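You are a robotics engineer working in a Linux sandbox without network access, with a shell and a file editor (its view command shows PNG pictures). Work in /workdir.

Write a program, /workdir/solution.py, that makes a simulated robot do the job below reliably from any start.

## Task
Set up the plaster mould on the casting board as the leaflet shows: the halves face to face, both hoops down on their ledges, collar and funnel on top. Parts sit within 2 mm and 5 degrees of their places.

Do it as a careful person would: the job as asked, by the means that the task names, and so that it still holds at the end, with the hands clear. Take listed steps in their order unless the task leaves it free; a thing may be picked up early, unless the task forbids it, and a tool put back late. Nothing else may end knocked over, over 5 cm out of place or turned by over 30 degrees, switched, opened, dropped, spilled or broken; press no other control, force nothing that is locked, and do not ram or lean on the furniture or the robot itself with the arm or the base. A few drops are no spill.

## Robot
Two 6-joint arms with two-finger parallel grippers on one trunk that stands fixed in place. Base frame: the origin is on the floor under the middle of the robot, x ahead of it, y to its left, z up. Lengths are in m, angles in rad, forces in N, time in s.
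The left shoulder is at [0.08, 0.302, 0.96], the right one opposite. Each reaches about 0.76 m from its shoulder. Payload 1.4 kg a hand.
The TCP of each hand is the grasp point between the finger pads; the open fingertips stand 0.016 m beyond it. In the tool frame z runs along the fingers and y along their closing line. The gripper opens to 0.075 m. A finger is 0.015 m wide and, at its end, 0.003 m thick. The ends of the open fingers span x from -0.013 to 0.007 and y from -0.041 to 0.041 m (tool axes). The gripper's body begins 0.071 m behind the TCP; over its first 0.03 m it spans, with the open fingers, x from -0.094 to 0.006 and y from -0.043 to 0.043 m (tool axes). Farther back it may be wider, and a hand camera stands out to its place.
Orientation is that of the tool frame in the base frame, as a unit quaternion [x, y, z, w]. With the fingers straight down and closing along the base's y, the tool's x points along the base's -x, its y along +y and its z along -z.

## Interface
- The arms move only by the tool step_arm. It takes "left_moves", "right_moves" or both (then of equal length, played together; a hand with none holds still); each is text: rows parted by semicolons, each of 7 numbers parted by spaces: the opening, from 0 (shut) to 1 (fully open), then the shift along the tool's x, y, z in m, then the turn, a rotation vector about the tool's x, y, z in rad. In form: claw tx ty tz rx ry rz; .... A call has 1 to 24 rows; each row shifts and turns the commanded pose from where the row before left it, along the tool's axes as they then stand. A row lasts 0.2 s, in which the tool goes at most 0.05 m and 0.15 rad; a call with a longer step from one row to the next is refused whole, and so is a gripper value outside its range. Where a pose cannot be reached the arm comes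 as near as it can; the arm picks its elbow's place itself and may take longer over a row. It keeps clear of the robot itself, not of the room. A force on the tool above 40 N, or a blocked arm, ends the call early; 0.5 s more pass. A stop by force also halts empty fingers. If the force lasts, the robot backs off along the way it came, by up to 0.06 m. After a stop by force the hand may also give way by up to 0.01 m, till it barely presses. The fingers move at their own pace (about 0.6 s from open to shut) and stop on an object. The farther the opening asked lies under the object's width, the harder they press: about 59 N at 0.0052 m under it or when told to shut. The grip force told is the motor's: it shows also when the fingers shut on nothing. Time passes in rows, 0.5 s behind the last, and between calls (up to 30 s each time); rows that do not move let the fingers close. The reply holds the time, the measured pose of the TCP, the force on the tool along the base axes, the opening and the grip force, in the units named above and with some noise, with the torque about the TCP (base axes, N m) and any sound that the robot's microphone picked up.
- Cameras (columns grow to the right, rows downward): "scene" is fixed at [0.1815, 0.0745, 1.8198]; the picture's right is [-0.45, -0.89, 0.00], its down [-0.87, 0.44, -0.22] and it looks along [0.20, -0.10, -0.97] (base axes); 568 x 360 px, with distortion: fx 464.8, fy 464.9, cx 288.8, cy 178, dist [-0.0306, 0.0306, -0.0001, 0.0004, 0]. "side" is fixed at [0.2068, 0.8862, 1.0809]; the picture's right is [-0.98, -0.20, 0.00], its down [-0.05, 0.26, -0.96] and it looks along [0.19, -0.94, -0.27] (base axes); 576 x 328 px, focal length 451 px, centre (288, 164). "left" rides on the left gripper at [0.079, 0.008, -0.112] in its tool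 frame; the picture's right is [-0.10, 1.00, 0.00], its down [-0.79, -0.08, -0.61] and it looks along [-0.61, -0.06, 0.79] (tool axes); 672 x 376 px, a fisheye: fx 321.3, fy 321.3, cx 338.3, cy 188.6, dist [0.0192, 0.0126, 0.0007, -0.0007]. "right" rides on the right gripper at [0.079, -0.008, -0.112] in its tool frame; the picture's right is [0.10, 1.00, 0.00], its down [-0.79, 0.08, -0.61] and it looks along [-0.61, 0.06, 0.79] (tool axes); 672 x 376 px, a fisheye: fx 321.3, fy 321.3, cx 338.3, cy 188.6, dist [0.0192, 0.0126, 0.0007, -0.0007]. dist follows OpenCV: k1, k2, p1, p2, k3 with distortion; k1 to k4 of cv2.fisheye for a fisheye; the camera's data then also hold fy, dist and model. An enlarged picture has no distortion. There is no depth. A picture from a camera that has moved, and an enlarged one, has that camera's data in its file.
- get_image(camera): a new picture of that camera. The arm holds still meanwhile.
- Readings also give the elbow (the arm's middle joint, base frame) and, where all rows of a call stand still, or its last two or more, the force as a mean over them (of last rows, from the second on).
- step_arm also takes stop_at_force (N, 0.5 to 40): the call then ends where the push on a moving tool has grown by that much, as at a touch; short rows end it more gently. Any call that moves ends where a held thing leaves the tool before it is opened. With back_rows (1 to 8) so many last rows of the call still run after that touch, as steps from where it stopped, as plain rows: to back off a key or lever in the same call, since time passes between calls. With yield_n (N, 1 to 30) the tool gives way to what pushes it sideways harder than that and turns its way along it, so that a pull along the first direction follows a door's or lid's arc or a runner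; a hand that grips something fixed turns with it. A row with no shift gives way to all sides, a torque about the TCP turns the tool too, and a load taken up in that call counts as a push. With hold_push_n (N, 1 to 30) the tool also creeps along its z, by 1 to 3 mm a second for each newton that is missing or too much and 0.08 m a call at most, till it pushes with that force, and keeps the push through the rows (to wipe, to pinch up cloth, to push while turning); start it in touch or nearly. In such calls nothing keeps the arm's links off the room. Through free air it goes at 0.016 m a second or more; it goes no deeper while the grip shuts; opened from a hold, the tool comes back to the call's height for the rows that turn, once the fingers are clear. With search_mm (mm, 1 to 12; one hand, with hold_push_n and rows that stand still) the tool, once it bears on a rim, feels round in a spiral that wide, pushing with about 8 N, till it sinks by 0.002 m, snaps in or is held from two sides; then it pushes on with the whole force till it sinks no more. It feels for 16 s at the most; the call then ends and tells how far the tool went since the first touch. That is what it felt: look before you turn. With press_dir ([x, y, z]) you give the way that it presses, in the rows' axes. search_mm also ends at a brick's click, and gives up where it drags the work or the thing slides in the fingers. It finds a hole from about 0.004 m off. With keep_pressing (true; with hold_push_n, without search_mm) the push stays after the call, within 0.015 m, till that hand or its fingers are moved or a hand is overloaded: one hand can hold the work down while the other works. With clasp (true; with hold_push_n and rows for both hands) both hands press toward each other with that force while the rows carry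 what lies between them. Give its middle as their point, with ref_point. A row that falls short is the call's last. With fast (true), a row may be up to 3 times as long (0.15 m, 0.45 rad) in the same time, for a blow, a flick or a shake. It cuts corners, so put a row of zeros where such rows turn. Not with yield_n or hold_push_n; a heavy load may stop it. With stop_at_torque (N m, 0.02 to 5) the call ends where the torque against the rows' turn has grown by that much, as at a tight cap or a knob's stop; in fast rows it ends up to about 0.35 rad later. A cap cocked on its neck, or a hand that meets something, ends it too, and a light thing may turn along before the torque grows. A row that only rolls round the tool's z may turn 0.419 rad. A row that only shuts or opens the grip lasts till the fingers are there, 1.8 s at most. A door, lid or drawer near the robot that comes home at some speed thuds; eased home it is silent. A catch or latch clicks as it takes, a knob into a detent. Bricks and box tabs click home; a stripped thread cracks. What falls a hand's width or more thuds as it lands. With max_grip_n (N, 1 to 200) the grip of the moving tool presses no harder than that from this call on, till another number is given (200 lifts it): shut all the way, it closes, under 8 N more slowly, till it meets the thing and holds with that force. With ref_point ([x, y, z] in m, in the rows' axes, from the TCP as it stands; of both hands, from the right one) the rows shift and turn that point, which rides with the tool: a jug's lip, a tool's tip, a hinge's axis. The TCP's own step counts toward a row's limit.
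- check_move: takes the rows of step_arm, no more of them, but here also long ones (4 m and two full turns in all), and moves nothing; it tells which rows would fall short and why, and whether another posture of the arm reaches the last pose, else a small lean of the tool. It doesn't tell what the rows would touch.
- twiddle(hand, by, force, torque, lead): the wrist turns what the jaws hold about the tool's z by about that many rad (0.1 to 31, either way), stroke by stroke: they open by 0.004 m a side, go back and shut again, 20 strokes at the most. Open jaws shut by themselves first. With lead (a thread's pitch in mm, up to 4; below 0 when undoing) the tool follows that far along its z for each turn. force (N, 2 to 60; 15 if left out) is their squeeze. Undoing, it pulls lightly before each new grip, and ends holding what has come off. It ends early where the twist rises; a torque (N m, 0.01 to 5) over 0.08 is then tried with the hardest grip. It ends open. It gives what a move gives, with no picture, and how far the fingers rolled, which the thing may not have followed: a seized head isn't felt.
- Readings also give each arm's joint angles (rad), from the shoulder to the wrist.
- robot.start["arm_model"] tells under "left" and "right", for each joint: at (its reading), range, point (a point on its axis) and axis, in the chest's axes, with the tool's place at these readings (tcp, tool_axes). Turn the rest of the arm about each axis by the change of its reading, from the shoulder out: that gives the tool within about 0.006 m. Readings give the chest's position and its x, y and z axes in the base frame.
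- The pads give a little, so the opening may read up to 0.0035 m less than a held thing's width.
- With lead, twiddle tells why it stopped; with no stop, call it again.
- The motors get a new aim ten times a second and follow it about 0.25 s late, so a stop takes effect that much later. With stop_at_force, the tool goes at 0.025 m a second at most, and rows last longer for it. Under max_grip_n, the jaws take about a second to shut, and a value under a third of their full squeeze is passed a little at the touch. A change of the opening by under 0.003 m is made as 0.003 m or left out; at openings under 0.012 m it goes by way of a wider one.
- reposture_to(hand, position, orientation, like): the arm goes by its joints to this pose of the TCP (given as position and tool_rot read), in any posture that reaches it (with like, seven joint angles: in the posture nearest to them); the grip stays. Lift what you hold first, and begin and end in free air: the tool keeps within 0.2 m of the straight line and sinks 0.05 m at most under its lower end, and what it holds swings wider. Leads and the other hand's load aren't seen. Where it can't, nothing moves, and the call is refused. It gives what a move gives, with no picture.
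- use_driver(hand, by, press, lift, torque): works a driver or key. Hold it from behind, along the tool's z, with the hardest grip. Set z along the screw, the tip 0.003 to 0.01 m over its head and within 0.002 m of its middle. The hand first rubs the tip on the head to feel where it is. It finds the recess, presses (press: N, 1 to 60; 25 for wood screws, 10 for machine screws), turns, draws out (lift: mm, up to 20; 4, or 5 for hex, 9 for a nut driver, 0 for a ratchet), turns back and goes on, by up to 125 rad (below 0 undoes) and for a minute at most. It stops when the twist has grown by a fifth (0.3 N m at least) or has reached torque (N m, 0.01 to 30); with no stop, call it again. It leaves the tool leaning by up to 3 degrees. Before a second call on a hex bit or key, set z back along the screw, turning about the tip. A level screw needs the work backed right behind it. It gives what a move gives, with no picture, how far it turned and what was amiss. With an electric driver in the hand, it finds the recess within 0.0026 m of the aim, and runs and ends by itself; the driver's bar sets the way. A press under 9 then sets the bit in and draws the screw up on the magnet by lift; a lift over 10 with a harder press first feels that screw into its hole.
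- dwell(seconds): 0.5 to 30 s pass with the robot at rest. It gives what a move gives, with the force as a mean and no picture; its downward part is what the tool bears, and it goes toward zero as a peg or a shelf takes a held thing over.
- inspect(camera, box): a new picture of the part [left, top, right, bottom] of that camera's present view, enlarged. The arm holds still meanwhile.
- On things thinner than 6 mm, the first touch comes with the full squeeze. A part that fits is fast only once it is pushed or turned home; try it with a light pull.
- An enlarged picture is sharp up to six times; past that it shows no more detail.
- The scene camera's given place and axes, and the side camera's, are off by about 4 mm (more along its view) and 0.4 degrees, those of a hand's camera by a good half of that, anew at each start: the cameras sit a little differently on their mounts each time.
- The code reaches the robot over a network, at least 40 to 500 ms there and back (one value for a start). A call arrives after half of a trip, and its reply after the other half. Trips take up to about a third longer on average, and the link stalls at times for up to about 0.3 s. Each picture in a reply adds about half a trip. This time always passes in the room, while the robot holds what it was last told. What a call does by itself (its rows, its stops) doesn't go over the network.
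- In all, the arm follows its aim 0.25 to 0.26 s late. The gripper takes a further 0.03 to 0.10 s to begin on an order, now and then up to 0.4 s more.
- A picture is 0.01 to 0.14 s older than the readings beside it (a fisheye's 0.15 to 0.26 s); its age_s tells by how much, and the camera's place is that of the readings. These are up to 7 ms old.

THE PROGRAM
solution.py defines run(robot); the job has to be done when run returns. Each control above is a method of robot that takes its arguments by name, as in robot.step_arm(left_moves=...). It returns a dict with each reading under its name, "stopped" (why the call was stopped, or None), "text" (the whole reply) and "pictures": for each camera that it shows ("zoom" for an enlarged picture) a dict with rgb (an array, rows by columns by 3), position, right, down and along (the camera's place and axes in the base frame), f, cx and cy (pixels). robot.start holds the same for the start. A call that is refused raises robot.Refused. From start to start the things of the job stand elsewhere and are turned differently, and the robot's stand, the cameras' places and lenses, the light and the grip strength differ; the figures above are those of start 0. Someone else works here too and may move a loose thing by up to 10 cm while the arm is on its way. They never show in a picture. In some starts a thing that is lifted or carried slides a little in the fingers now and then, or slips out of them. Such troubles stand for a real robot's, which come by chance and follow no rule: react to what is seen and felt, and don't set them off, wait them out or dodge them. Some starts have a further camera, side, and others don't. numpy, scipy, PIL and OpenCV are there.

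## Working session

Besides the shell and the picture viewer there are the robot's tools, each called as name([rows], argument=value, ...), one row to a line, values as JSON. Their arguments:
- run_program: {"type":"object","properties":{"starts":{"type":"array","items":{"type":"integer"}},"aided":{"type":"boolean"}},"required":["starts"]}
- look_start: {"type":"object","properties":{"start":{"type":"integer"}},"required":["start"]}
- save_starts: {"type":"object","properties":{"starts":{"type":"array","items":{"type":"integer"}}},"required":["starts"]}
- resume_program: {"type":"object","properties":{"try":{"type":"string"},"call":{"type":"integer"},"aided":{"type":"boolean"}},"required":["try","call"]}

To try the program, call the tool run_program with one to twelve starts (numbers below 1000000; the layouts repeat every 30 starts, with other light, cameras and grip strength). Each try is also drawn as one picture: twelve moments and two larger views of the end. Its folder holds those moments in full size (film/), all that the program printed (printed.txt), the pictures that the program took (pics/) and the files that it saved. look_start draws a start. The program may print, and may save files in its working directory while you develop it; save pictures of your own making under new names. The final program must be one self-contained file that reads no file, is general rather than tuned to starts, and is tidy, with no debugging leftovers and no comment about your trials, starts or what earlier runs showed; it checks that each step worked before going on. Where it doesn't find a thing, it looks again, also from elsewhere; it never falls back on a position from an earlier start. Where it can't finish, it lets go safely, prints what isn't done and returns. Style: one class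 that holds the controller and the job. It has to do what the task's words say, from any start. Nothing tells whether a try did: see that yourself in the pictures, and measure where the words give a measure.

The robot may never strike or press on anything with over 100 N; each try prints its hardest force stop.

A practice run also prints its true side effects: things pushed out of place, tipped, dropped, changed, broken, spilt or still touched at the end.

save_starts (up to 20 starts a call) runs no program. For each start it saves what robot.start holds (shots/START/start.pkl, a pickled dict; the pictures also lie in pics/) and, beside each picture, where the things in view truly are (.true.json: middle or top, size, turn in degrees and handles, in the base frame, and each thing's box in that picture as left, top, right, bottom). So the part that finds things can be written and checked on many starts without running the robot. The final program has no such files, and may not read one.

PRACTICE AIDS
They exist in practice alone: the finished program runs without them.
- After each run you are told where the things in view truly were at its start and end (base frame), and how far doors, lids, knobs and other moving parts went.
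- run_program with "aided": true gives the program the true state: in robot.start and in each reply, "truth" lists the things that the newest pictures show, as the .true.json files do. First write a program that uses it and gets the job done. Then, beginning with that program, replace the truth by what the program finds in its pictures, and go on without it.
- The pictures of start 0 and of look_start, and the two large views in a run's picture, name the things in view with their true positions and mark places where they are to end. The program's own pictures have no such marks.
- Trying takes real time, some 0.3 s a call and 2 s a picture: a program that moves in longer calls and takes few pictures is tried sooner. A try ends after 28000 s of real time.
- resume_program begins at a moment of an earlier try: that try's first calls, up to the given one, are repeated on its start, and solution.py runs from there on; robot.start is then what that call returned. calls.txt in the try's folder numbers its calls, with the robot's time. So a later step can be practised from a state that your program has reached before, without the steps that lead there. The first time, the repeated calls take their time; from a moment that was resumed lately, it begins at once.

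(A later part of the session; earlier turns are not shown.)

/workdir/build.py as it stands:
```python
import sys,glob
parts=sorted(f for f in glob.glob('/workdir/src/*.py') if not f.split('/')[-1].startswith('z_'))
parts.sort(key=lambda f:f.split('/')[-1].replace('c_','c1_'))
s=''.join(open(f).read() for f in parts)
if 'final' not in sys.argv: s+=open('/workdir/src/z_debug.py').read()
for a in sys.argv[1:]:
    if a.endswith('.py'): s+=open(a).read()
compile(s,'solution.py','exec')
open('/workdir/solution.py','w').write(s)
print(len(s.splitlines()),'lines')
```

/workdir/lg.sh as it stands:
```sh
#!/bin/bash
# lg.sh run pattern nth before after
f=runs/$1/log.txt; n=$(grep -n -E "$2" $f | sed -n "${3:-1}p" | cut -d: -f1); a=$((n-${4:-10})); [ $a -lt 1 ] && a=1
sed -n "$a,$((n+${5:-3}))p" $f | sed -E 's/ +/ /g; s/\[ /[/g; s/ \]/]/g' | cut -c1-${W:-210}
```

```bash
cd /workdir && grep -E "PLAN|TROUBLE|seat check|released" runs/033_start108/log.txt | sed -E 's/ +/ /g' | cut -c1-160
```

```text
[ 7.3] PLAN foot left cost 3.7 lean 36 width 58 grip [-4.7 0. 20.47] spot None 0.5s
[ 71.6] PLAN foot left cost 4.1 lean 42 width 58 grip [-15.35 0. 19.95] spot None 0.3s
[ 96.4] TROUBLE the left arm stopped short: stopped in row 6 (left hand): the held thing left the tool; the commanded pose is now the measured one 
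[ 106.2] PLAN foot left cost 5.6 lean 42 width 58 grip [ 4.65 0. 19.95] spot None 0.1s
[ 124.7] TROUBLE the foot isn't where it was 
[ 130.0] PLAN foot left cost 7.7 lean 48 width 58 grip [14.05 0. 22.35] spot None 0.3s
[ 188.1] released at [ 0.21 -0.13 0.42 0.16 0.36 0.32]
[ 189.3] seat check 249/0.89 [ 0.03 -0.18 0. 0. 0. 0.28]
[ 189.3] PLAN half left cost 8.4 lean 48 width 46 grip [-18.95 0. 71.35] spot None 0.7s
[ 242.6] released at [ 0.51 0.22 0.15 -0.14 -0.09 0.16]
[ 243.9] seat check 220/0.94 [ 0.42 0.26 0. 0. 0. -0.2 ]
[ 243.9] PLAN half left cost 4.1 lean 42 width 46 grip [12.35 -0. 71.95] spot None 0.1s
[ 306.7] released at [-0.31 -0.13 1.17 -0.01 0.16 -0.01]
[ 307.9] seat check 312/0.93 [-0.22 -0.25 0. 0. 0. -0.04]
[ 307.9] PLAN blue left cost 21.4 lean 24 width 3 grip [-47.08 3.25 21.81] spot (array([0.57, 0.33]), 45) 1.1s
[ 356.0] PLAN blue left cost 5.9 lean 42 width 59 grip [-34.35 0. 20.95] spot None 0.1s
[ 416.2] TROUBLE the blue caught on its way down 
[ 450.4] TROUBLE the blue caught on its way down 
[ 503.9] released at [-0.06 -0.41 0.32 -0.17 0.09 0.26]
[ 505.2] seat check 127/0.95 [ 0.52 -0.12 0. 0. 0. 0.28]
[ 505.2] PLAN red left cost 5.1 lean 48 width 53 grip [15.95 -0. 20.35] spot None 0.2s
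[ 578.8] released at [ 0.47 0.11 0.63 -0.33 0.26 0.11]
[ 580.0] seat check 119/0.94 [-0.05 -0.04 0. 0. 0. 0.11]
[ 580.0] PLAN collar right cost 16.7 lean 12 width 46 grip [ 1.66 -0. 21.83] spot (array([ 0.4, -0.1]), 165) 1.1s
[ 635.1] PLAN collar left cost 5.5 lean 48 width 46 grip [15.95 -0. 19.35] spot None 0.1s
[ 710.9] released at [ 0.02 0.45 2.55 0.09 -0.11 -0.11]
[ 712.1] seat check 214/0.97 [-0.75 -0.23 0. 0. 0. 0.12]
[ 712.1] PLAN funnel left cost 3.0 lean 42 width 52 grip [-5.35 0. 47.95] spot None 0.3s
[ 770.2] released at [ 0.05 0.16 1.01 -0.16 -0.15 0.18]
[ 771.4] seat check 126/0.87 [-0.57 -0.14 0. 0. 0. 0.16]
```

```bash
cd /workdir && W=230 ./lg.sh 033_start87 TROUBLE 1 22 18; echo; W=230 ./lg.sh 033_start88 TROUBLE 1 12 0
```

```text
[29.1] settle 2.4 -> 2.4 in 0 [-2.41 -0.27 -0.14 0.08 0.2 0.04]
[32.2] look#13 1.3s tool [-0.84 0.19 -0.33 0.02 0.08 0.05] doubt 2.8 foot:299/0.95 blue:194/0.98 red:105/0.97
[32.2] settle 0.6 -> 0.6 in 0 [0.09 0.25 -1.12 0.09 0.24 0.01]
[38.1] lower 24->0 (-0.4 0.4 -1.3) (0.2 0.3 -1.7) (0.7 0.2 -0.0) (0.1 0.3 -0.3) [0.01 -0.12 0.02] j3 2.34
[39.3] look#14 1.1s tool [0.11 -0.05 0.3 0. -0.05 0.02] doubt 2.7 foot:305/0.94 blue:135/0.98 red:19/0.86
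[39.3] settle 0.4 -> 0.4 in 0 [-0.05 0.36 -0.57 0.01 -0.07 0.01]
[45.5] look#15 1.3s tool [0.26 -0.07 0.21 -0.04 -0.07 0.01] doubt 2.8 board:21/0.58 foot*:256/0.93 blue:212/0.99 red:120/0.95 slid [-0.1 -0.1 0.02 0.11 -0.08 -0.04]
[45.5] picked width 57.6 force 33.1 in-hand off [0.19 -0.1 1.02 0.11 -0.15 -0.04]
[45.5] PLACE foot 1
[51.7] look#16 1.7s tool [-4.41 -1.99 1.47 -0.41 -0.02 0.11] doubt 0.5 board:250/0.98 foot*:256/0.93 red:49/0.94 slid [0.12 0.02 -0.07 -0.08 0.13 -0.05]
[53.3] settle 5.8 -> 1.6 in 1 [0.24 1.56 0.74 0.13 -0.01 0.02]
[58.4] lower 32->10 (-0.9 -0.8 0.3) (0.9 -0.9 1.6) (-0.2 -0.4 -1.1) (0.7 -0.7 1.0) [0.01 0.02 0.02] j3 0.99
[59.5] look#17 2.0s tool [0.62 0.35 -0.02 -0.01 0. 0.04] doubt 0.4 board:259/0.97 foot*:253/0.92 red:22/0.88 slid [0.03 0. -0.01 -0.01 0.04 0.]
[63.0] settle 1.2 -> 0.8 in 3 [0.65 0.32 0.91 -0.02 0.14 -0.13]
[64.2] look#18 1.8s tool [-0.31 -0.3 -0.14 -0.01 0.03 -0.05] doubt 0.4 board:261/0.98 foot*:248/0.92 red:19/0.86 slid [0. 0. -0.01 -0.01 -0. -0.01]
[67.9] settle 1.3 -> 0.5 in 3 [0.3 -0.13 -0.61 0.11 0.37 0.13]
[69.0] look#19 1.1s tool [-0. 0.14 0.24 0.02 -0. -0.01] doubt 0.4 board:255/0.98 foot*:254/0.93 red:21/0.88 slid [-0. 0. -0.01 -0.01 -0.01 -0.]
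[72.1] lower 10->2 (-1.0 -0.8 -4.6) (-2.4 0.6 -4.0) [0.17 0.35 -0.02] j3 0.98
[73.2] look#20 2.0s tool [0.06 0.02 -0.11 0.01 -0.02 -0.02] doubt 0.4 board:256/0.97 foot*:249/0.92 slid [-0. 0. 0.01 0.01 -0.01 0.01]
[77.4] settle 3.2 -> 2.6 in 3 [-2.2 0.31 -3.56 -0.13 -0.07 0.15]
[78.5] look#21 1.6s tool [0.28 -0.16 0.32 -0.03 -0.08 0.02] doubt 0.4 board:258/0.98 foot*:251/0.92 slid [-0.01 0. -0. 0.01 -0.02 0.01]
[82.9] settle 3.0 -> 3.1 in 3 [-2.52 0.91 -3.87 -0.18 -0.06 0.21]
[82.9] TROUBLE the foot caught on its way down 
[82.9] ^^^ widths [0.0576, 0.075] tool [[0.432, -0.01, 0.799], [0.224, -0.518, 1.076]]
[86.8] look#22 1.4s tool [-0.53 0.99 -0.21 0.19 0.14 0.02] doubt 0.5 board:265/0.99 foot*:242/0.91 red:90/0.97 slid [-0.07 0. -0.01 -0.01 -0.13 -0.]
[86.8] PLACE foot 1
[90.0] look#23 1.5s tool [-0.24 -0.95 0.29 -0.12 -0.04 -0.07] doubt 0.4 board:254/0.98 foot*:254/0.92 red:42/0.93 slid [0.02 0. 0.01 -0. 0.04 -0.]
[92.4] settle 3.7 -> 1.8 in 2 [1.62 0.37 1.13 -0.18 -0.44 0.18]
[97.1] lower 32->10 (0.2 1.3 -0.2) (0.6 0.5 2.9) (2.0 -0.8 3.1) (1.9 -1.5 2.2) [-0.5 -0.45 0.01] j3 0.97
[98.2] look#24 1.5s tool [0.31 0.11 0.05 -0.01 -0.05 0.03] doubt 0.4 board:274/0.98 foot*:255/0.93 red:24/0.89 slid [0.02 -0. -0.01 0.01 0.02 0.01]
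[101.9] settle 2.5 -> 3.9 in 3 [-2.76 2.34 -3.38 0.24 0.36 -0.2]
[103.1] look#25 2.2s tool [-0.1 0.37 -0.29 0.07 0.05 0.] doubt 0.4 board:242/0.97 foot*:252/0.93 red:18/0.86 slid [0.01 0. -0. -0. 0.02 -0.]
[105.8] settle 3.5 -> 0.5 in 2 [0.24 -0.25 0.1 -0.32 -0.35 -0.28]
[107.0] look#26 1.4s tool [0.06 -0.06 0.11 -0.02 -0.01 0.06] doubt 0.4 board:255/0.98 foot*:253/0.92 red:22/0.88 slid [-0.01 -0. 0.02 0. -0.01 0.]
[109.8] lower 10->2 (0.7 -0.2 -1.9) (0.4 -0.0 -1.2) [0.1 0.03 0.04] j3 1.00
[110.9] look#27 1.6s tool [0.08 -0.13 -0.09 -0.02 -0.02 0.] doubt 0.4 board:279/0.98 foot*:251/0.92 slid [-0.02 -0. 0.01 0.01 -0.05 0.]
[114.7] released at [0.09 0.27 2.65 0.13 0.09 0.06]
[115.8] look#28 1.2s tool [0.72 0.07 0.17 0.01 -0.03 0.1] doubt 0.4 board:380/0.97 foot:264/0.94 red:61/0.95
[115.8] likeliest foot merit 241 guess [1]
[115.8] seat check 267/0.94 [0.21 0.04 0. 0. 0. 0.15]
[115.8] SEATED foot

[56.6] settle 4.6 -> 1.5 in 1 [0.26 1.49 -0.08 0.01 -0.09 0.2]
[61.4] lower 32->10 (0.7 -0.6 0.4) (-1.3 -0.7 -1.5) (0.1 -0.1 2.0) (1.1 0.3 0.8) [0.22 -0.28 -0.04] j3 1.14
[62.5] look#15 1.7s tool [0.25 -0.18 0.02 0.03 0.02 0.02] doubt 0.4 board:268/0.96 foot*:271/0.92 blue:130/0.96 red:65/0.93 slid [0.07 -0.01 -0.09 0. -0.02 0.01]
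[66.0] settle 1.1 -> 0.9 in 3 [-0.72 -0.19 0.41 0.16 -0.11 -0.46]
[67.1] look#16 2.5s tool [0.2 -0.15 -0.13 0.02 -0.01 0.01] doubt 0.4 board:270/0.96 foot*:273/0.91 blue:132/0.97 red:64/0.93 slid [0.02 -0. -0.01 -0.01 0.02 0.]
[68.5] settle 1.1 -> 0.6 in 1 [-0.46 0.15 0.47 0.16 -0.38 0.19]
[69.6] look#17 1.2s tool [-0.01 0.06 -0.04 0.02 0.01 0.] doubt 0.4 board:268/0.96 foot*:272/0.91 blue:133/0.96 red:60/0.89 slid [0. -0. -0. -0. 0. 0.]
[72.3] lower 10->2 (-0.5 -0.2 -0.9) (-2.3 -1.1 -3.3) [-0.29 0.59 0.14] j3 1.16
[73.4] look#18 1.7s tool [0.18 0.02 0.3 0.03 -0.05 0.04] doubt 0.4 board:258/0.95 foot*:272/0.91 blue:136/0.96 red:61/0.92 slid [0. -0. 0.01 -0.01 0.01 0.]
[77.2] settle 3.2 -> 3.1 in 3 [-2.67 -1.11 -2.41 -0.28 0.59 -0.]
[78.4] look#19 1.3s tool [0.15 0.22 0.91 0.05 -0.1 0.01] doubt 0.4 board:257/0.96 foot*:270/0.91 blue:136/0.97 red:62/0.84 slid [-0. 0. 0.01 -0.01 0.02 -0.]
[82.4] settle 3.4 -> 3.5 in 3 [-2.85 -1.5 -3.25 -0.26 0.5 -0.13]
[82.4] TROUBLE the foot caught on its way down 
```

```bash
cd /workdir && cat src/b_paints.py src/c_vision.py
```

```text
# ---------------------------------------------------------------- how things look

COLOURS = {"table": (180, 148, 106), "board": (104, 79, 59), "cleat": (190, 160, 116), "plaster": (200, 191, 175),
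           "blue": (76, 98, 143), "red": (178, 76, 62), "yellow": (170, 128, 30),
           "paper": (195, 186, 166), "finger": (55, 53, 51), "unknown": (115, 114, 104)}
PAINTS = list(COLOURS)
CREASED = [PAINTS.index(name) for name in ("plaster", "blue", "red")]
CREASE_STEP, RIM_STEP = 0.2, 0.35
TONE_SPREAD = np.array([0.3, 0.12, 0.07])
LABEL_SPREAD = np.array([0.25, 0.09, 0.06])
EDGE_SPACING = 1.5 * MM
EASEL_WIDTH, EASEL_DEPTH, EASEL_HEIGHT, CLUTTER_HEIGHT = 422, 145, 265, 100

# ---------------------------------------------------------------- solids and rays

def ring(x0, x1, y0, y1, z, corner=0.0):
    """A level rectangle in mm, counter-clockwise, with its corners cut off if asked."""
    if corner:
        c = corner
        points = [(x0 + c, y0), (x1 - c, y0), (x1, y0 + c), (x1, y1 - c),
                  (x1 - c, y1), (x0 + c, y1), (x0, y1 - c), (x0, y0 + c)]
    else:
        points = [(x0, y0), (x1, y0), (x1, y1), (x0, y1)]
    return np.array([(x, y, z) for x, y in points], float)


def circle(x, y, radius, z, sides=12):
    angles = np.arange(sides) * 2 * np.pi / sides
    return np.c_[x + radius * np.cos(angles), y + radius * np.sin(angles), np.full(sides, z)]


def solid(paint, *rings, edged=True):
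    """The convex solid lofted through some rings (mm)."""
    rings = np.array(rings) * MM
    onward = np.roll(rings, -1, axis=1)
    middle = rings.mean((0, 1))
    normals = np.r_[np.cross(onward[:-1] - rings[1:], onward[1:] - rings[:-1]).reshape(-1, 3),
                    np.cross(rings[[0, -1]], onward[[0, -1]]).sum(1)]
    anchors = np.r_[rings[:-1].reshape(-1, 3), rings[[0, -1], 0]]
    normals *= np.sign(((anchors - middle) * normals).sum(1))[:, None] / np.linalg.norm(normals, axis=1)[:, None]
    corners = rings.reshape(-1, 3)
    edges = np.r_[np.stack([rings, onward], 2).reshape(-1, 2, 3), np.stack([rings[:-1], rings[1:]], 2).reshape(-1, 2, 3)]
    return Record(paint=PAINTS.index(paint), normals=normals, offsets=(corners @ normals.T).max(0), corners=corners,
                  edges=edges if edged else edges[:0], middle=middle, radius=np.linalg.norm(corners - middle, axis=1).max())


def box(paint, x0, x1, y0, y1, z0, z1, bevel=0.0, edged=True):
    if not bevel:
        return solid(paint, ring(x0, x1, y0, y1, z0), ring(x0, x1, y0, y1, z1), edged=edged)
    b = bevel
    return solid(paint, ring(x0, x1, y0, y1, z0, b), ring(x0, x1, y0, y1, z1 - b, b),
                 ring(x0 + b, x1 - b, y0 + b, y1 - b, z1, b / 5), edged=edged)


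def shape(solids):
    """Solids with points strung along their edges."""
    points, tangents = [np.zeros((0, 3))], [np.zeros((0, 3))]
    for a, b in np.concatenate([s.edges for s in solids]):
        count = int(size(b - a) / EDGE_SPACING + 0.3)
        points.append(a + np.outer((np.arange(count) + 0.5) / max(count, 1), b - a))
        tangents.append(np.tile((b - a) / max(size(b - a), 1e-9), (count, 1)))
    points, tangents = np.concatenate(points), np.concatenate(tangents)
    corners = np.concatenate([s.corners for s in solids])
    low, high = corners.min(0), corners.max(0)
    return Record(solids=solids, points=points, tangents=tangents, corners=corners,
                  low=low, high=high, middle=(low + high) / 2, radius=size(high - low) / 2)


def untraced(form):
    return Record(**{**vars(form), "points": form.points[:0], "tangents": form.tangents[:0]})


def cast(bodies, origin, rays):
    """For each unit ray from the origin: the distance, body (-1: none), paint and normal of the first face it hits."""
    reach, owner = np.full(len(rays), np.inf), np.full(len(rays), -1)
    paint, facing = np.full(len(rays), PAINTS.index("unknown")), np.tile(UP, (len(rays), 1))
    for index, body in enumerate(bodies):
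        axes = body.pose[:3, :3]
        start, local = (origin - body.pose[:3, 3]) @ axes, rays @ axes
        for part in body.shape.solids:
            toward = part.middle - start
            near = np.flatnonzero(toward @ toward - np.maximum(local @ toward, 0) ** 2 < part.radius ** 2)
            if not len(near):
                continue
            rate = local[near] @ part.normals.T + 1e-12
            along = (part.offsets - part.normals @ start) / rate
            entering = np.where(rate < 0, along, -np.inf)
            face, enter = entering.argmax(1), entering.max(1)
            hit = (enter > 0) & (enter < np.where(rate > 0, along, np.inf).min(1)) & (enter < reach[near])
            near = near[hit]
            reach[near], owner[near], paint[near] = enter[hit], index, part.paint
            facing[near] = part.normals[face[hit]] @ axes.T
    return reach, owner, paint, facing


# ---------------------------------------------------------------- pictures

def tones(rgb):
    """Brightness, red against blue and green against both, on a log scale: shading changes only the first."""
    r, g, b = np.moveaxis(np.log(np.asarray(rgb, np.float32) + 12), -1, 0)
    return np.stack([(r + g + b) / 3, r - b, g - (r + b) / 2], -1)


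def make_view(picture):
    rgb = np.ascontiguousarray(picture["rgb"])
    axes = Rotation.from_matrix(np.array([picture["right"], picture["down"], picture["along"]]).T).as_matrix()
    return Record(rgb=rgb.astype(np.float32), tones=tones(cv2.GaussianBlur(rgb.astype(np.float32), (0, 0), 0.7)),
                  pose=pose(picture["position"], axes), f=float(picture["f"]),
                  centre=np.array([picture["cx"], picture["cy"]]) - 0.5, extent=np.array(rgb.shape[1::-1]))


def project(view, points):
    local = (points - view.pose[:3, 3]) @ view.pose[:3, :3]
    depth = np.maximum(local[..., 2], 1e-3)
    return view.centre + view.f * local[..., :2] / depth[..., None], depth


def rays_through(view, pixels):
    rays = np.c_[(pixels - view.centre) / view.f, np.ones(len(pixels))] @ view.pose[:3, :3].T
    return rays / np.linalg.norm(rays, axis=1)[:, None]


def within(view, pixels, border=0):
    return ((pixels >= border) & (pixels <= view.extent - 1 - border)).all(-1)


def sample(image, pixels):
    pixels = pixels.astype(np.float32)
    return cv2.remap(image, pixels[..., 0], pixels[..., 1], cv2.INTER_LINEAR, borderMode=cv2.BORDER_REPLICATE)


def expected_edges(view, bodies, wanted, pitch=4.0):
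    """The points where the wanted bodies should show an edge, and the change of tone expected across each.

    An outline parts two known paints, a crease two faces in different light; a rim stands before anything else.
    """
    eye = view.pose[:3, 3]
    points, tangents, owner = [], [], []
    for index in wanted:
        body = bodies[index]
        distance = size(carry(body.pose, body.shape.middle[None])[0] - eye)
        every = max(1, int(round(pitch * distance / view.f / EDGE_SPACING)))
        points.append(carry(body.pose, body.shape.points[::every]))
        tangents.append(body.shape.tangents[::every] @ body.pose[:3, :3].T)
        owner.append(np.full(len(points[-1]), index))
    points, tangents, owner = np.concatenate(points), np.concatenate(tangents), np.concatenate(owner)
    pixels, depth = project(view, points)
    along = project(view, points + tangents * 0.1 * MM)[0] - pixels
    length = np.linalg.norm(along, axis=1)
    kept = np.flatnonzero(within(view, pixels, 5) & (depth > 0.03) & (length > 0.25 * view.f * 0.1 * MM / depth))
    distance = np.linalg.norm(points[kept] - eye, axis=1)
    kept = kept[cast(bodies, eye, (points[kept] - eye) / distance[:, None])[0] > distance - 0.15 * MM]
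    points, owner, pixels = points[kept], owner[kept], pixels[kept]
    normal = np.c_[-along[kept, 1], along[kept, 0]] / length[kept, None]
    offsets = np.array([-3.5, -1.6, -0.05, 0.05, 1.6, 3.5])
    rays = rays_through(view, (pixels + offsets[:, None, None] * normal).reshape(-1, 2))
    reach, hit, paint, facing = (a.reshape(6, len(points), *a.shape[1:]) for a in cast(bodies, eye, rays))
    rise, change = facing[4, :, 2] - facing[1, :, 2], PAINT_TONES[paint[4]] - PAINT_TONES[paint[1]]
    plain = (paint[1] == paint[2]) & (paint[3] == paint[4])
    known = plain & (paint != PAINTS.index("unknown")).all(0)
    outline = known & (np.linalg.norm(change / TONE_SPREAD, axis=1) > 1.2)
    crease = (known & (paint[2] == paint[3]) & np.isin(paint[2], CREASED) & (np.abs(rise) > 0.6)
              & (np.abs(facing[3, :, 2] - facing[2, :, 2]) > 0.6))
    rim = plain & ~outline & ~crease & (np.ptp(np.minimum(reach[2:4], 9), axis=0) > 4 * MM)
    change = np.where(outline[:, None], change, np.outer(np.where(crease, np.sign(rise) * CREASE_STEP, RIM_STEP), [1, 0, 0]))
    probe = change / TONE_SPREAD ** 2
    probe /= (probe * change).sum(1)[:, None]
    kept = (outline | crease | rim) & (hit[2:4] == owner).any(0)
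    return Record(points=points[kept], owner=owner[kept], pixels=pixels[kept], normal=normal[kept],
                  probe=probe[kept], outline=outline[kept], rim=rim[kept])


def find_edges(view, edges, radius):
    """Searches across each expected edge; adds the offsets and strengths of the best few matches."""
    steps = np.arange(-radius - 3, radius + 4.0)
    sideways = edges.normal[:, ::-1] * [1, -1]
    lines = edges.pixels[:, None] + steps[:, None] * edges.normal[:, None]
    strips = [lines + side * sideways[:, None] for side in (-1.3, 0, 1.3)]
    level = (sum(sample(view.tones, s) for s in strips) * edges.probe[:, None]).sum(2) / 3
    slopes, jump = level[:, 3:-1] - level[:, 1:-3], level[:, 5:-1] - level[:, 1:-5]
    slopes, jump = (np.where(edges.rim[:, None], np.abs(values), values) for values in (slopes, jump))
    slope = slopes[:, 1:-1]
    peak = (slope >= slopes[:, :-2]) & (slope > slopes[:, 2:])
    strength = np.where(peak & within(view, lines[:, 3:-3], 2), np.clip(np.minimum(jump, 2 * slope), 0, 1), 0)
    best = np.argsort(-strength * (1 - 0.3 * np.abs(steps[3:-3]) / radius), axis=1)[:, :4]
    rows = np.arange(len(best))[:, None]
    colours = sum(sample(view.rgb, s) for s in strips)[rows[..., None], best[..., None] + np.arange(7)]
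    contrast = colours[:, :, 5] - colours[:, :, 1]
    share = ((colours - colours[:, :, 1:2]) * contrast[:, :, None]).sum(3) / ((contrast ** 2).sum(2)[..., None] + 1e-6)
    edges.offsets = steps[best + 3] + np.clip(1.5 - share[..., 2:5].sum(2), -1, 1)
    edges.strengths = np.where(strength[rows, best] > 0.22, strength[rows, best], 0)


def coarse_shift(view, edges, radius):
    """Some of the expected edges, and their pixels after the turn, scaling and shift that best lays them on those seen."""
    shrink = max(2.0, radius / 14)
    small = cv2.resize(view.tones, None, fx=1 / shrink, fy=1 / shrink, interpolation=cv2.INTER_AREA)
    small = cv2.GaussianBlur(small, (0, 0), 0.8)
    slopes = np.concatenate([cv2.Sobel(small, cv2.CV_32F, 1, 0), cv2.Sobel(small, cv2.CV_32F, 0, 1)], 2) * 0.36
    reach = int(np.ceil(radius / shrink))
    pad = 3 * reach + 20
    slopes = np.pad(slopes, ((pad, pad), (pad, pad), (0, 0)))
    windows = np.lib.stride_tricks.sliding_window_view(slopes, (2 * reach + 1,) * 2, (0, 1))
    chosen = np.flatnonzero(edges.outline)
    chosen = chosen[::max(1, len(chosen) // 220)]
    weights = (edges.normal[chosen, :, None] * edges.probe[chosen, None]).reshape(-1, 6).astype(np.float32)
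    middle = edges.pixels[chosen].mean(0)
    best, goal = -1.0, None
    for roll in np.arange(-(radius // 18), radius // 18 + 1) * 0.035:
        for scale in (1.0,) if radius < 30 else (0.95, 1.0, 1.05):
            moved = middle + scale * (edges.pixels[chosen] - middle) @ turn(2, roll)[:2, :2].T
            cells = np.round((moved + 0.5) / shrink - 0.5).astype(int) + pad - reach
            cells = np.clip(cells, 0, np.array(windows.shape[1::-1]) - 1)
            scores = np.clip(np.einsum("ncij,nc->nij", windows[cells[:, 1], cells[:, 0]], weights), 0, 0.7).mean(0)
            if scores.max() > best:
                row, column = np.unravel_index(scores.argmax(), scores.shape)
                best, goal = scores.max(), moved + (np.array([column, row]) - reach) * shrink
    return chosen, goal


def levers(view, points, normal, pivot):
    """How far points move across their edges in the picture as their body is nudged about a pivot."""
    local = (points - view.pose[:3, 3]) @ view.pose[:3, :3]
    depth = local[:, 2:]
    push = np.c_[normal, -(normal * local[:, :2]).sum(1, keepdims=True) / depth] * view.f / depth @ view.pose[:3, :3].T
    return np.c_[push, np.cross(points - pivot, push)]


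def pixel_spread(view, bodies, prior):
    """The largest standard deviation, in pixels, of the place of any edge in view, given the prior of a fit."""
    spread = 0.0
    for slot, body in enumerate(bodies, 1):
        points = carry(body.pose, body.shape.points[::20])
        pixels, depth = project(view, points)
        points = points[within(view, pixels) & (depth > 0.03)]
        own = np.r_[:6, 6 * slot:6 * slot + 6]
        for axis in np.eye(2) if len(points) else ():
            normal = np.tile(axis, (len(points), 1))
            rows = np.c_[-levers(view, points, normal, view.pose[:3, 3]), levers(view, points, normal, body.pose[:3, 3])]
            spread = max(spread, np.sqrt(((rows @ prior[np.ix_(own, own)]) * rows).sum(1).mean()))
    return spread


def share_found(found, weights, pushes):
    """The share of a body's edges that was found; less if those that would show a shift in some direction are missing."""
    share, pushes = found.sum() / (weights.sum() + 3), pushes / np.linalg.norm(pushes, axis=1)[:, None]
    seen, expected = pushes[found].T @ pushes[found] + 5 * share * np.eye(3), weights * pushes.T @ pushes + 5 * np.eye(3)
    return min(share, 1.7 * np.linalg.eigvals(np.linalg.solve(expected, seen)).real.min())


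def fit(view, bodies, free, prior, radii, coarse=0):
    """Nudges the camera and the free bodies until their edges lie on those in the picture.

    prior is the joint covariance of the nudges of the camera and of each free body; radii are the successive search
    distances in pixels, and coarse that of a first wide search. The result holds the new poses, the share of each
    body's edges that was found, and the terms (pull, firmness) of a Kalman update in those nudges.
    """
    view, bodies = Record(**vars(view)), [Record(shape=b.shape, pose=b.pose) for b in bodies]
    movers = [view] + [bodies[i] for i in free]
    before = [mover.pose for mover in movers]
    result = Record(nudges=np.zeros(len(prior)), pull=np.zeros(len(prior)), firmness=np.zeros(prior.shape))

    def attach(edges):
        edges.slot = np.argmax(edges.owner[:, None] == np.array(free), axis=1) + 1
        frames = inverse(np.array([mover.pose for mover in movers]))[edges.slot]
        edges.local = carry(frames, edges.points[:, None])[:, 0]

    def linearise(edges, normal):
        frames = np.array([mover.pose for mover in movers])[edges.slot]
        points, rows = carry(frames, edges.local[:, None])[:, 0], np.zeros((len(normal), len(movers), 6))
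        rows[:, 0] = -levers(view, points, normal, view.pose[:3, 3])
        rows[np.arange(len(rows)), edges.slot] = levers(view, points, normal, frames[:, :3, 3])
        return project(view, points)[0], rows.reshape(len(rows), -1)

    def solve(rows, misses, weights):
        information = rows.T @ (rows * weights[:, None])
        damping = inverse(np.eye(len(prior)) + information @ prior)
        result.pull = damping @ (rows.T @ (weights * misses) + information @ result.nudges)
        result.firmness, result.nudges = damping @ information, prior @ result.pull
        for mover, frame, step in zip(movers, before, result.nudges.reshape(-1, 6)):
            mover.pose = nudged(frame, step)

    edges = expected_edges(view, bodies, free)
    if coarse and edges.outline.sum() > 15:
        chosen, goal = coarse_shift(view, edges, coarse)
        edges = Record(points=edges.points[chosen], owner=edges.owner[chosen])
        attach(edges)
        for _ in range(3):
            (pixels, across), (_, down) = (linearise(edges, np.tile(axis, (len(goal), 1))) for axis in np.eye(2))
            solve(np.r_[across, down], (goal - pixels).T.ravel(), np.full(2 * len(goal), 1 / 900))
    for number, radius in enumerate(radii):
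        if number or coarse:
            edges = expected_edges(view, bodies, free)
        edges.found = np.zeros(len(edges.points), bool)
        if not len(edges.points):
            break
        find_edges(view, edges, radius)
        attach(edges)
        for slack in np.geomspace(radius * 0.7, max(0.8, radius * 0.2), 6):
            pixels, rows = linearise(edges, edges.normal)
            misses = edges.offsets - ((pixels - edges.pixels) * edges.normal).sum(1)[:, None]
            belief = edges.strengths / (1 + (misses / slack) ** 2) ** 2
            pick = (np.arange(len(belief)), belief.argmax(1))
            solve(rows, misses[pick], belief[pick] * np.where(edges.outline, 1, 0.4) / (2 + slack ** 2))
            edges.found = (np.abs(misses[pick]) < 1.3) & (edges.strengths[pick] > 0)
    owned, weights = [edges.owner == i for i in free], np.where(edges.outline | edges.found, 1, 0.2)
    pushes, creases = levers(view, edges.points, edges.normal, UP)[:, :3], ~edges.outline & ~edges.rim
    result.edges, result.eye, result.poses = edges, view.pose, [mover.pose for mover in movers[1:]]
    result.counts = np.array([int(weights[own].sum()) for own in owned])
    result.supports = np.array([share_found(edges.found[own], weights[own], pushes[own]) for own in owned])
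    result.merits = np.array([2 * edges.found[own].sum() for own in owned]) - result.counts
    result.creases = np.array([edges.found[own & creases].sum() / ((own & creases).sum() + 10) for own in owned])
    return result


PAINT_TONES = tones(list(COLOURS.values()))
```

```bash
cd /workdir && cat src/c2_search.py src/d_shapes.py; python3 -m pyflakes --version; python3 -m vulture --version; python3 -m black --version; python3 --version
```

```text
# ---------------------------------------------------------------- searching a picture

def on_level(view, pixels, height=TABLE):
    rays, eye = rays_through(view, np.asarray(pixels, float)), view.pose[:3, 3]
    return eye + rays * ((height - eye[2]) / np.minimum(rays[:, 2], -1e-3))[:, None]


def paint_labels(view):
    """The paint of each pixel, judged against the tone of the wood within the arms' reach."""
    pixels = np.mgrid[:view.extent[0]:4, :view.extent[1]:4].reshape(2, -1).T
    near = (np.abs(on_level(view, pixels)[:, :2] - [0.45, 0.1]) < [0.25, 0.45]).all(1)
    seen, wood = view.tones[pixels[near, 1], pixels[near, 0]], PAINT_TONES[0]
    for spread in ((0.7, 0.22, 0.08), (0.4, 0.12, 0.05)):
        alike = (np.abs(seen - wood) < spread).all(1)
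        wood = np.median(seen[alike], axis=0) if alike.any() else wood
    names = ("table", "board", "plaster", "unknown", "blue", "red", "yellow")
    paints = np.array([PAINTS.index(name) for name in names])
    steps = (view.tones - wood + PAINT_TONES[0])[..., None, :] - PAINT_TONES[paints]
    return paints[((steps / LABEL_SPREAD) ** 2).sum(-1).argmin(-1)]


def paint_over(canvas, view, bodies, paint=None, corner=(0, 0)):
    """Draws the bodies' silhouettes: 1 where the paint shows (or anything, if none is named), 2 for other paints."""
    hulls = [(carry(body.pose, part.corners), part.paint) for body in bodies for part in body.shape.solids]
    for corners, own in sorted(hulls, key=lambda hull: hull[0][:, 2].max()):
        pixels = np.clip(project(view, corners)[0] - corner, -2e4, 2e4)
        cv2.fillConvexPoly(canvas, cv2.convexHull(np.round(pixels * 8).astype(np.int32)), 1 if paint in (None, own) else 2, shift=3)
    return canvas


def silhouette(view, bodies, margin=0):
    mask = paint_over(np.zeros(view.extent[::-1], np.uint8), view, bodies)
    return cv2.dilate(mask, np.ones((2 * margin + 1,) * 2)) > 0


def blobs(mask, least):
    """The pixels (column, row) of each patch of a mask that has at least so many, largest first."""
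    count, labels, stats, _ = cv2.connectedComponentsWithStats(mask.astype(np.uint8))
    order = sorted(range(1, count), key=lambda i: -stats[i, cv2.CC_STAT_AREA])
    return [np.argwhere(labels == i)[:, ::-1] for i in order if stats[i, cv2.CC_STAT_AREA] >= least]


def slab(paint, points, bottom, top):
    """A body over the convex hull of points on the table; heights in mm above the table."""
    outline = cv2.approxPolyDP(cv2.convexHull((points[:, :2] / MM).astype(np.float32)), 1.5, True)[:, 0]
    outline = cv2.convexHull(outline)[:, 0].astype(float)
    rings = [np.c_[outline, np.full(len(outline), z)] for z in (bottom, top)]
    return Record(shape=shape([solid(paint, *rings, edged=False)]), pose=pose(TABLE * UP))


def find_table(view, labels):
    wood = cv2.morphologyEx((labels == PAINTS.index("table")).astype(np.uint8), cv2.MORPH_OPEN, np.ones((7, 7)))
    patches = blobs(wood, 200)
    if not patches:
        return None
    return slab("table", on_level(view, np.concatenate([p for p in patches if len(p) > len(patches[0]) / 6])), -20, 0)


def find_easel(view, labels):
    """The leaflet's easel: a white face with wood along its lower edge and no white beside it."""
    def face(across, up):
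        return np.array([(x, v * EASEL_DEPTH, max(v, 0) * EASEL_HEIGHT) for x in across for v in up]) * MM
    edge, white = EASEL_WIDTH / 2, labels == PAINTS.index("plaster")
    along, inner, outer = np.linspace(6 - edge, edge - 6, 11), (6 - edge, edge - 6), (-8 - edge, edge + 8)
    tests = ((face(along, (0.02,)), white), (face(along, (-0.05,)), labels == PAINTS.index("table")),
             (np.r_[face(inner, (0.1, 0.3, 0.5, 0.7)), face(along[::2], (0.45, 0.97))], white),
             (face(outer, (0.02, 0.15, 0.3, 0.5)), ~white))
    best, score = np.array([0.65, 0.05, -np.pi / 2]), 0
    for steps, counts, blur in (((0.012, 0.03, 0.06), (22, 15, 17), 3), ((0.003, 0.004, 0.012), (8, 9, 8), 1)):
        grid = best + np.mgrid[tuple(slice(-n, n + 1) for n in counts)].reshape(3, -1).T * steps
        frames = pose(np.c_[grid[:, :2], np.full(len(grid), TABLE)], turn(2, grid[:, 2]))
        scores = 0
        for points, mask in tests:
            share, pixels = cv2.GaussianBlur(mask.astype(np.float32), (0, 0), blur), project(view, carry(frames, points))[0]
            columns, rows = np.moveaxis(np.clip(np.round(pixels).astype(int), 0, view.extent - 1), -1, 0)
            scores = scores + np.where(within(view, pixels), share[rows, columns], 0.55).mean(1) / len(tests)
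        best, score = grid[scores.argmax()], scores.max()
    return Record(shape=SHAPES["easel"], pose=pose([*best[:2], TABLE], turn(2, best[2]))) if score > 0.65 else None


def strange_patches(view, labels, table, known, margin):
    """The patches on the table that are neither wood nor within a margin of a known body."""
    strange = (labels != PAINTS.index("table")) & ~silhouette(view, known, margin)
    strange &= cv2.erode(silhouette(view, [table]).astype(np.uint8), np.ones((9, 9))) > 0
    return blobs(strange, 45)


def likely_poses(view, evidence, patch, group, paint, yaws):
    """Slides the silhouette of a group of bodies over a patch of the evidence; gives a score and a pose for each yaw."""
    height, centre = TABLE + carry(group[0].pose, group[0].shape.middle[None])[0, 2], patch.mean(0)
    spot = on_level(view, [centre], height)[0]
    frames = pose([*spot[:2], TABLE], turn(2, yaws))
    pixels = project(view, carry(frames, np.concatenate([carry(b.pose, b.shape.corners) for b in group])))[0]
    low, high = np.floor(pixels.min((0, 1))).astype(int) - 5, np.ceil(pixels.max((0, 1))).astype(int) + 5
    if (high - low).max() > 1.2 * view.extent.max():
        return []
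    slide = np.ceil(np.ptp(patch, axis=0) / 2).astype(int) + 6
    window = cv2.warpAffine(evidence, np.c_[np.eye(2), slide - low], tuple(int(n) for n in high - low + 2 * slide), borderValue=0.5)
    found = []
    for frame in frames:
        bodies = [Record(shape=b.shape, pose=frame @ b.pose) for b in group]
        stamp = paint_over(np.zeros((high - low)[::-1], np.uint8), view, bodies, paint, low)
        rim = (cv2.dilate(stamp, np.ones((7, 7))) > 0) & (stamp == 0)
        weights = (stamp == 1) / max((stamp == 1).sum(), 1) - 0.8 * rim / max(rim.sum(), 1)
        _, score, _, at = cv2.minMaxLoc(cv2.matchTemplate(window, weights.astype(np.float32), cv2.TM_CCORR))
        found.append((score, shifted(frame, on_level(view, [centre + at - slide], height)[0] - spot)))
    return found


def peaks(found):
    """Those of a round of scored yaws that beat their neighbours."""
    scores = np.array([score for score, _ in found])
    return [found[i] for i in range(len(found)) if scores[i] >= np.take(scores, range(i - 3, i + 4), mode="wrap").max()]


# ---------------------------------------------------------------- the kit (mm; origins at the middle of the underside)

def board_shape():
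    solids = [box("board", -75, 75, -60, 60, 2.8, 20, 0.9)]
    for sx in (1, -1):
        for sy in (1, -1):
            for (x0, x1), (y0, y1) in (((49.3, 58), (12.5, 39)), ((30.5, 58), (30.3, 39))):
                solids.append(box("cleat", *sorted((sx * x0, sx * x1)), *sorted((sy * y0, sy * y1)), 19, 26, 0.35))
    return shape(solids)


def key(x, y, z):
    return solid("plaster", circle(x, y, 5, z), circle(x, y, 4.6, z + 2), circle(x, y, 2.6, z + 6))


def half_shape():
    """The parting face looks along -x; the other three sides step in at two ledges."""
    def level(inset, z):
        return ring(-24, 24 - inset, inset - 29, 29 - inset, z)
    form = shape([solid("plaster", level(0, 0.4), level(0, 17.7)),
                  solid("plaster", level(3.1, 17.7), level(3.1, 50.4), level(4.7, 52)),
                  solid("plaster", level(6.1, 52), level(6.1, 78.4), level(7.7, 80)), key(4, 0, 80)])
    whole = (form.points[:, 0] > -23.9 * MM) | (np.abs(form.points[:, 1]) > 13 * MM)
    form.points, form.tangents = form.points[whole], form.tangents[whole]
    return form


def hoop_shape(paint, x, y, wall=2.85, top=13.8):
    form = shape([box(paint, -x, x, y - wall, y, 0.1, top), box(paint, -x, x, -y, wall - y, 0.1, top),
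                  box(paint, x - wall, x, -y, y, 0.1, top), box(paint, -x, wall - x, -y, y, 0.1, top)])
    sharp = (np.abs(form.points[:, 0]) < (x - 1.5) * MM) | (np.abs(form.points[:, 1]) < (y - 1.5) * MM)
    form.points, form.tangents = form.points[sharp], form.tangents[sharp]
    return form


def funnel_shape():
    return shape([solid("yellow", circle(0, 0, 12.9, 14, 32), circle(0, 0, 25.7, 35.6, 32), circle(0, 0, 25.7, 48, 32)),
                  solid("yellow", circle(0, 0, 7, 0, 16), circle(0, 0, 8, 2.2, 16), circle(0, 0, 8, 14, 16))])


def easel_shape():
    x, y = EASEL_WIDTH / 2, EASEL_DEPTH
    return shape([solid("paper", ring(-x, x, 0, y + 5, 0), ring(-x, x, y, y + 5, EASEL_HEIGHT), edged=False)])


def trunk_shape():
    shoulders = [solid("unknown", circle(60, y, 55, 860), circle(60, y, 55, 1020), edged=False) for y in (-300, 300)]
    return shape([box("unknown", -80, 166, -438, 438, 800, 866, edged=False)] + shoulders)


SHAPES = {"board": board_shape(), "half": half_shape(), "funnel": funnel_shape(), "easel": easel_shape(), "trunk": trunk_shape(),
          "foot": shape([box("plaster", -48, 48, -29, 29, 1.7, 20)]
                        + [key(x, y, 20) for x in (-32, 32) for y in (-14, 14)]),
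          "collar": shape([box("plaster", -42, 42, -23, 23, 0.7, 20)]),
          "blue": hoop_shape("blue", 48.5, 29.55), "red": hoop_shape("red", 45.5, 26.5),
          "hand": shape([box("unknown", -140, 115, -85, 85, -290, 20, edged=False)]),
          "holder": shape([solid("table", circle(0, 0, 42, 0), circle(0, 0, 42, 21), edged=False)])}
Python 3.13.15
python3.13: No module named pyflakes
python3.13: No module named vulture
python3.13: No module named black
```

```bash
cd /workdir && python3 build.py final && cp -r src /tmp/src_v6 && cp solution.py /tmp/sol_v6.py && python3 - <<'E'
import ast,re,collections
s=open('solution.py').read();t=ast.parse(s)
defs=[]
for n in ast.walk(t):
    if isinstance(n,(ast.FunctionDef,ast.ClassDef)): defs.append(n.name)
for n in t.body:
    if isinstance(n,ast.Assign):
        for x in ast.walk(n):
            if isinstance(x,ast.Name) and isinstance(x.ctx,ast.Store): defs.append(x.id)
    if isinstance(n,(ast.Import,ast.ImportFrom)): defs+= [a.asname or a.name for a in n.names]
loads=collections.Counter(x.id for x in ast.walk(t) if isinstance(x,ast.Name) and isinstance(x.ctx,ast.Load))+collections.Counter(x.attr for x in ast.walk(t) if isinstance(x,ast.Attribute) and isinstance(x.ctx,ast.Load))
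print('unused',[d for d in defs if not loads[d]])
kw=set(k.arg for x in ast.walk(t) if isinstance(x,ast.Call) and getattr(x.func,'id','')=='Record' for k in x.keywords if k.arg)|set(x.attr for x in ast.walk(t) if isinstance(x,ast.Attribute) and isinstance(x.ctx,ast.Store))
al=collections.Counter(x.attr for x in ast.walk(t) if isinstance(x,ast.Attribute) and isinstance(x.ctx,ast.Load))
print('fields never read',[k for k in kw if not al[k]])
for f in ast.walk(t):
    if isinstance(f,ast.FunctionDef):
        st={x.id for x in ast.walk(f) if isinstance(x,ast.Name) and isinstance(x.ctx,ast.Store)}|{a.arg for a in f.args.args}
        ld={x.id for x in ast.walk(f) if isinstance(x,ast.Name) and isinstance(x.ctx,ast.Load)}
        if st-ld-{'_','self'}: print(f.name,st-ld-{'_','self'})
L=s.splitlines()
print([sum(len(l)>n for l in L) for n in (100,110,120,125,130,140)])
E
grep -n '.\{121,\}' src/[a-j]*.py | cut -d: -f1 | uniq -c
```

```text
1848 lines
unused ['__init__', 'SAG', 'BACKLASH']
fields never read ['high', 'low']
[290, 182, 75, 34, 16, 3]
      4 src/c2_search.py
      7 src/c_vision.py
      1 src/d_shapes.py
      5 src/e_arm.py
      8 src/f_kit.py
     13 src/g_motion.py
     18 src/h_sight.py
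     15 src/i_plan.py
      4 src/j_job.py
```

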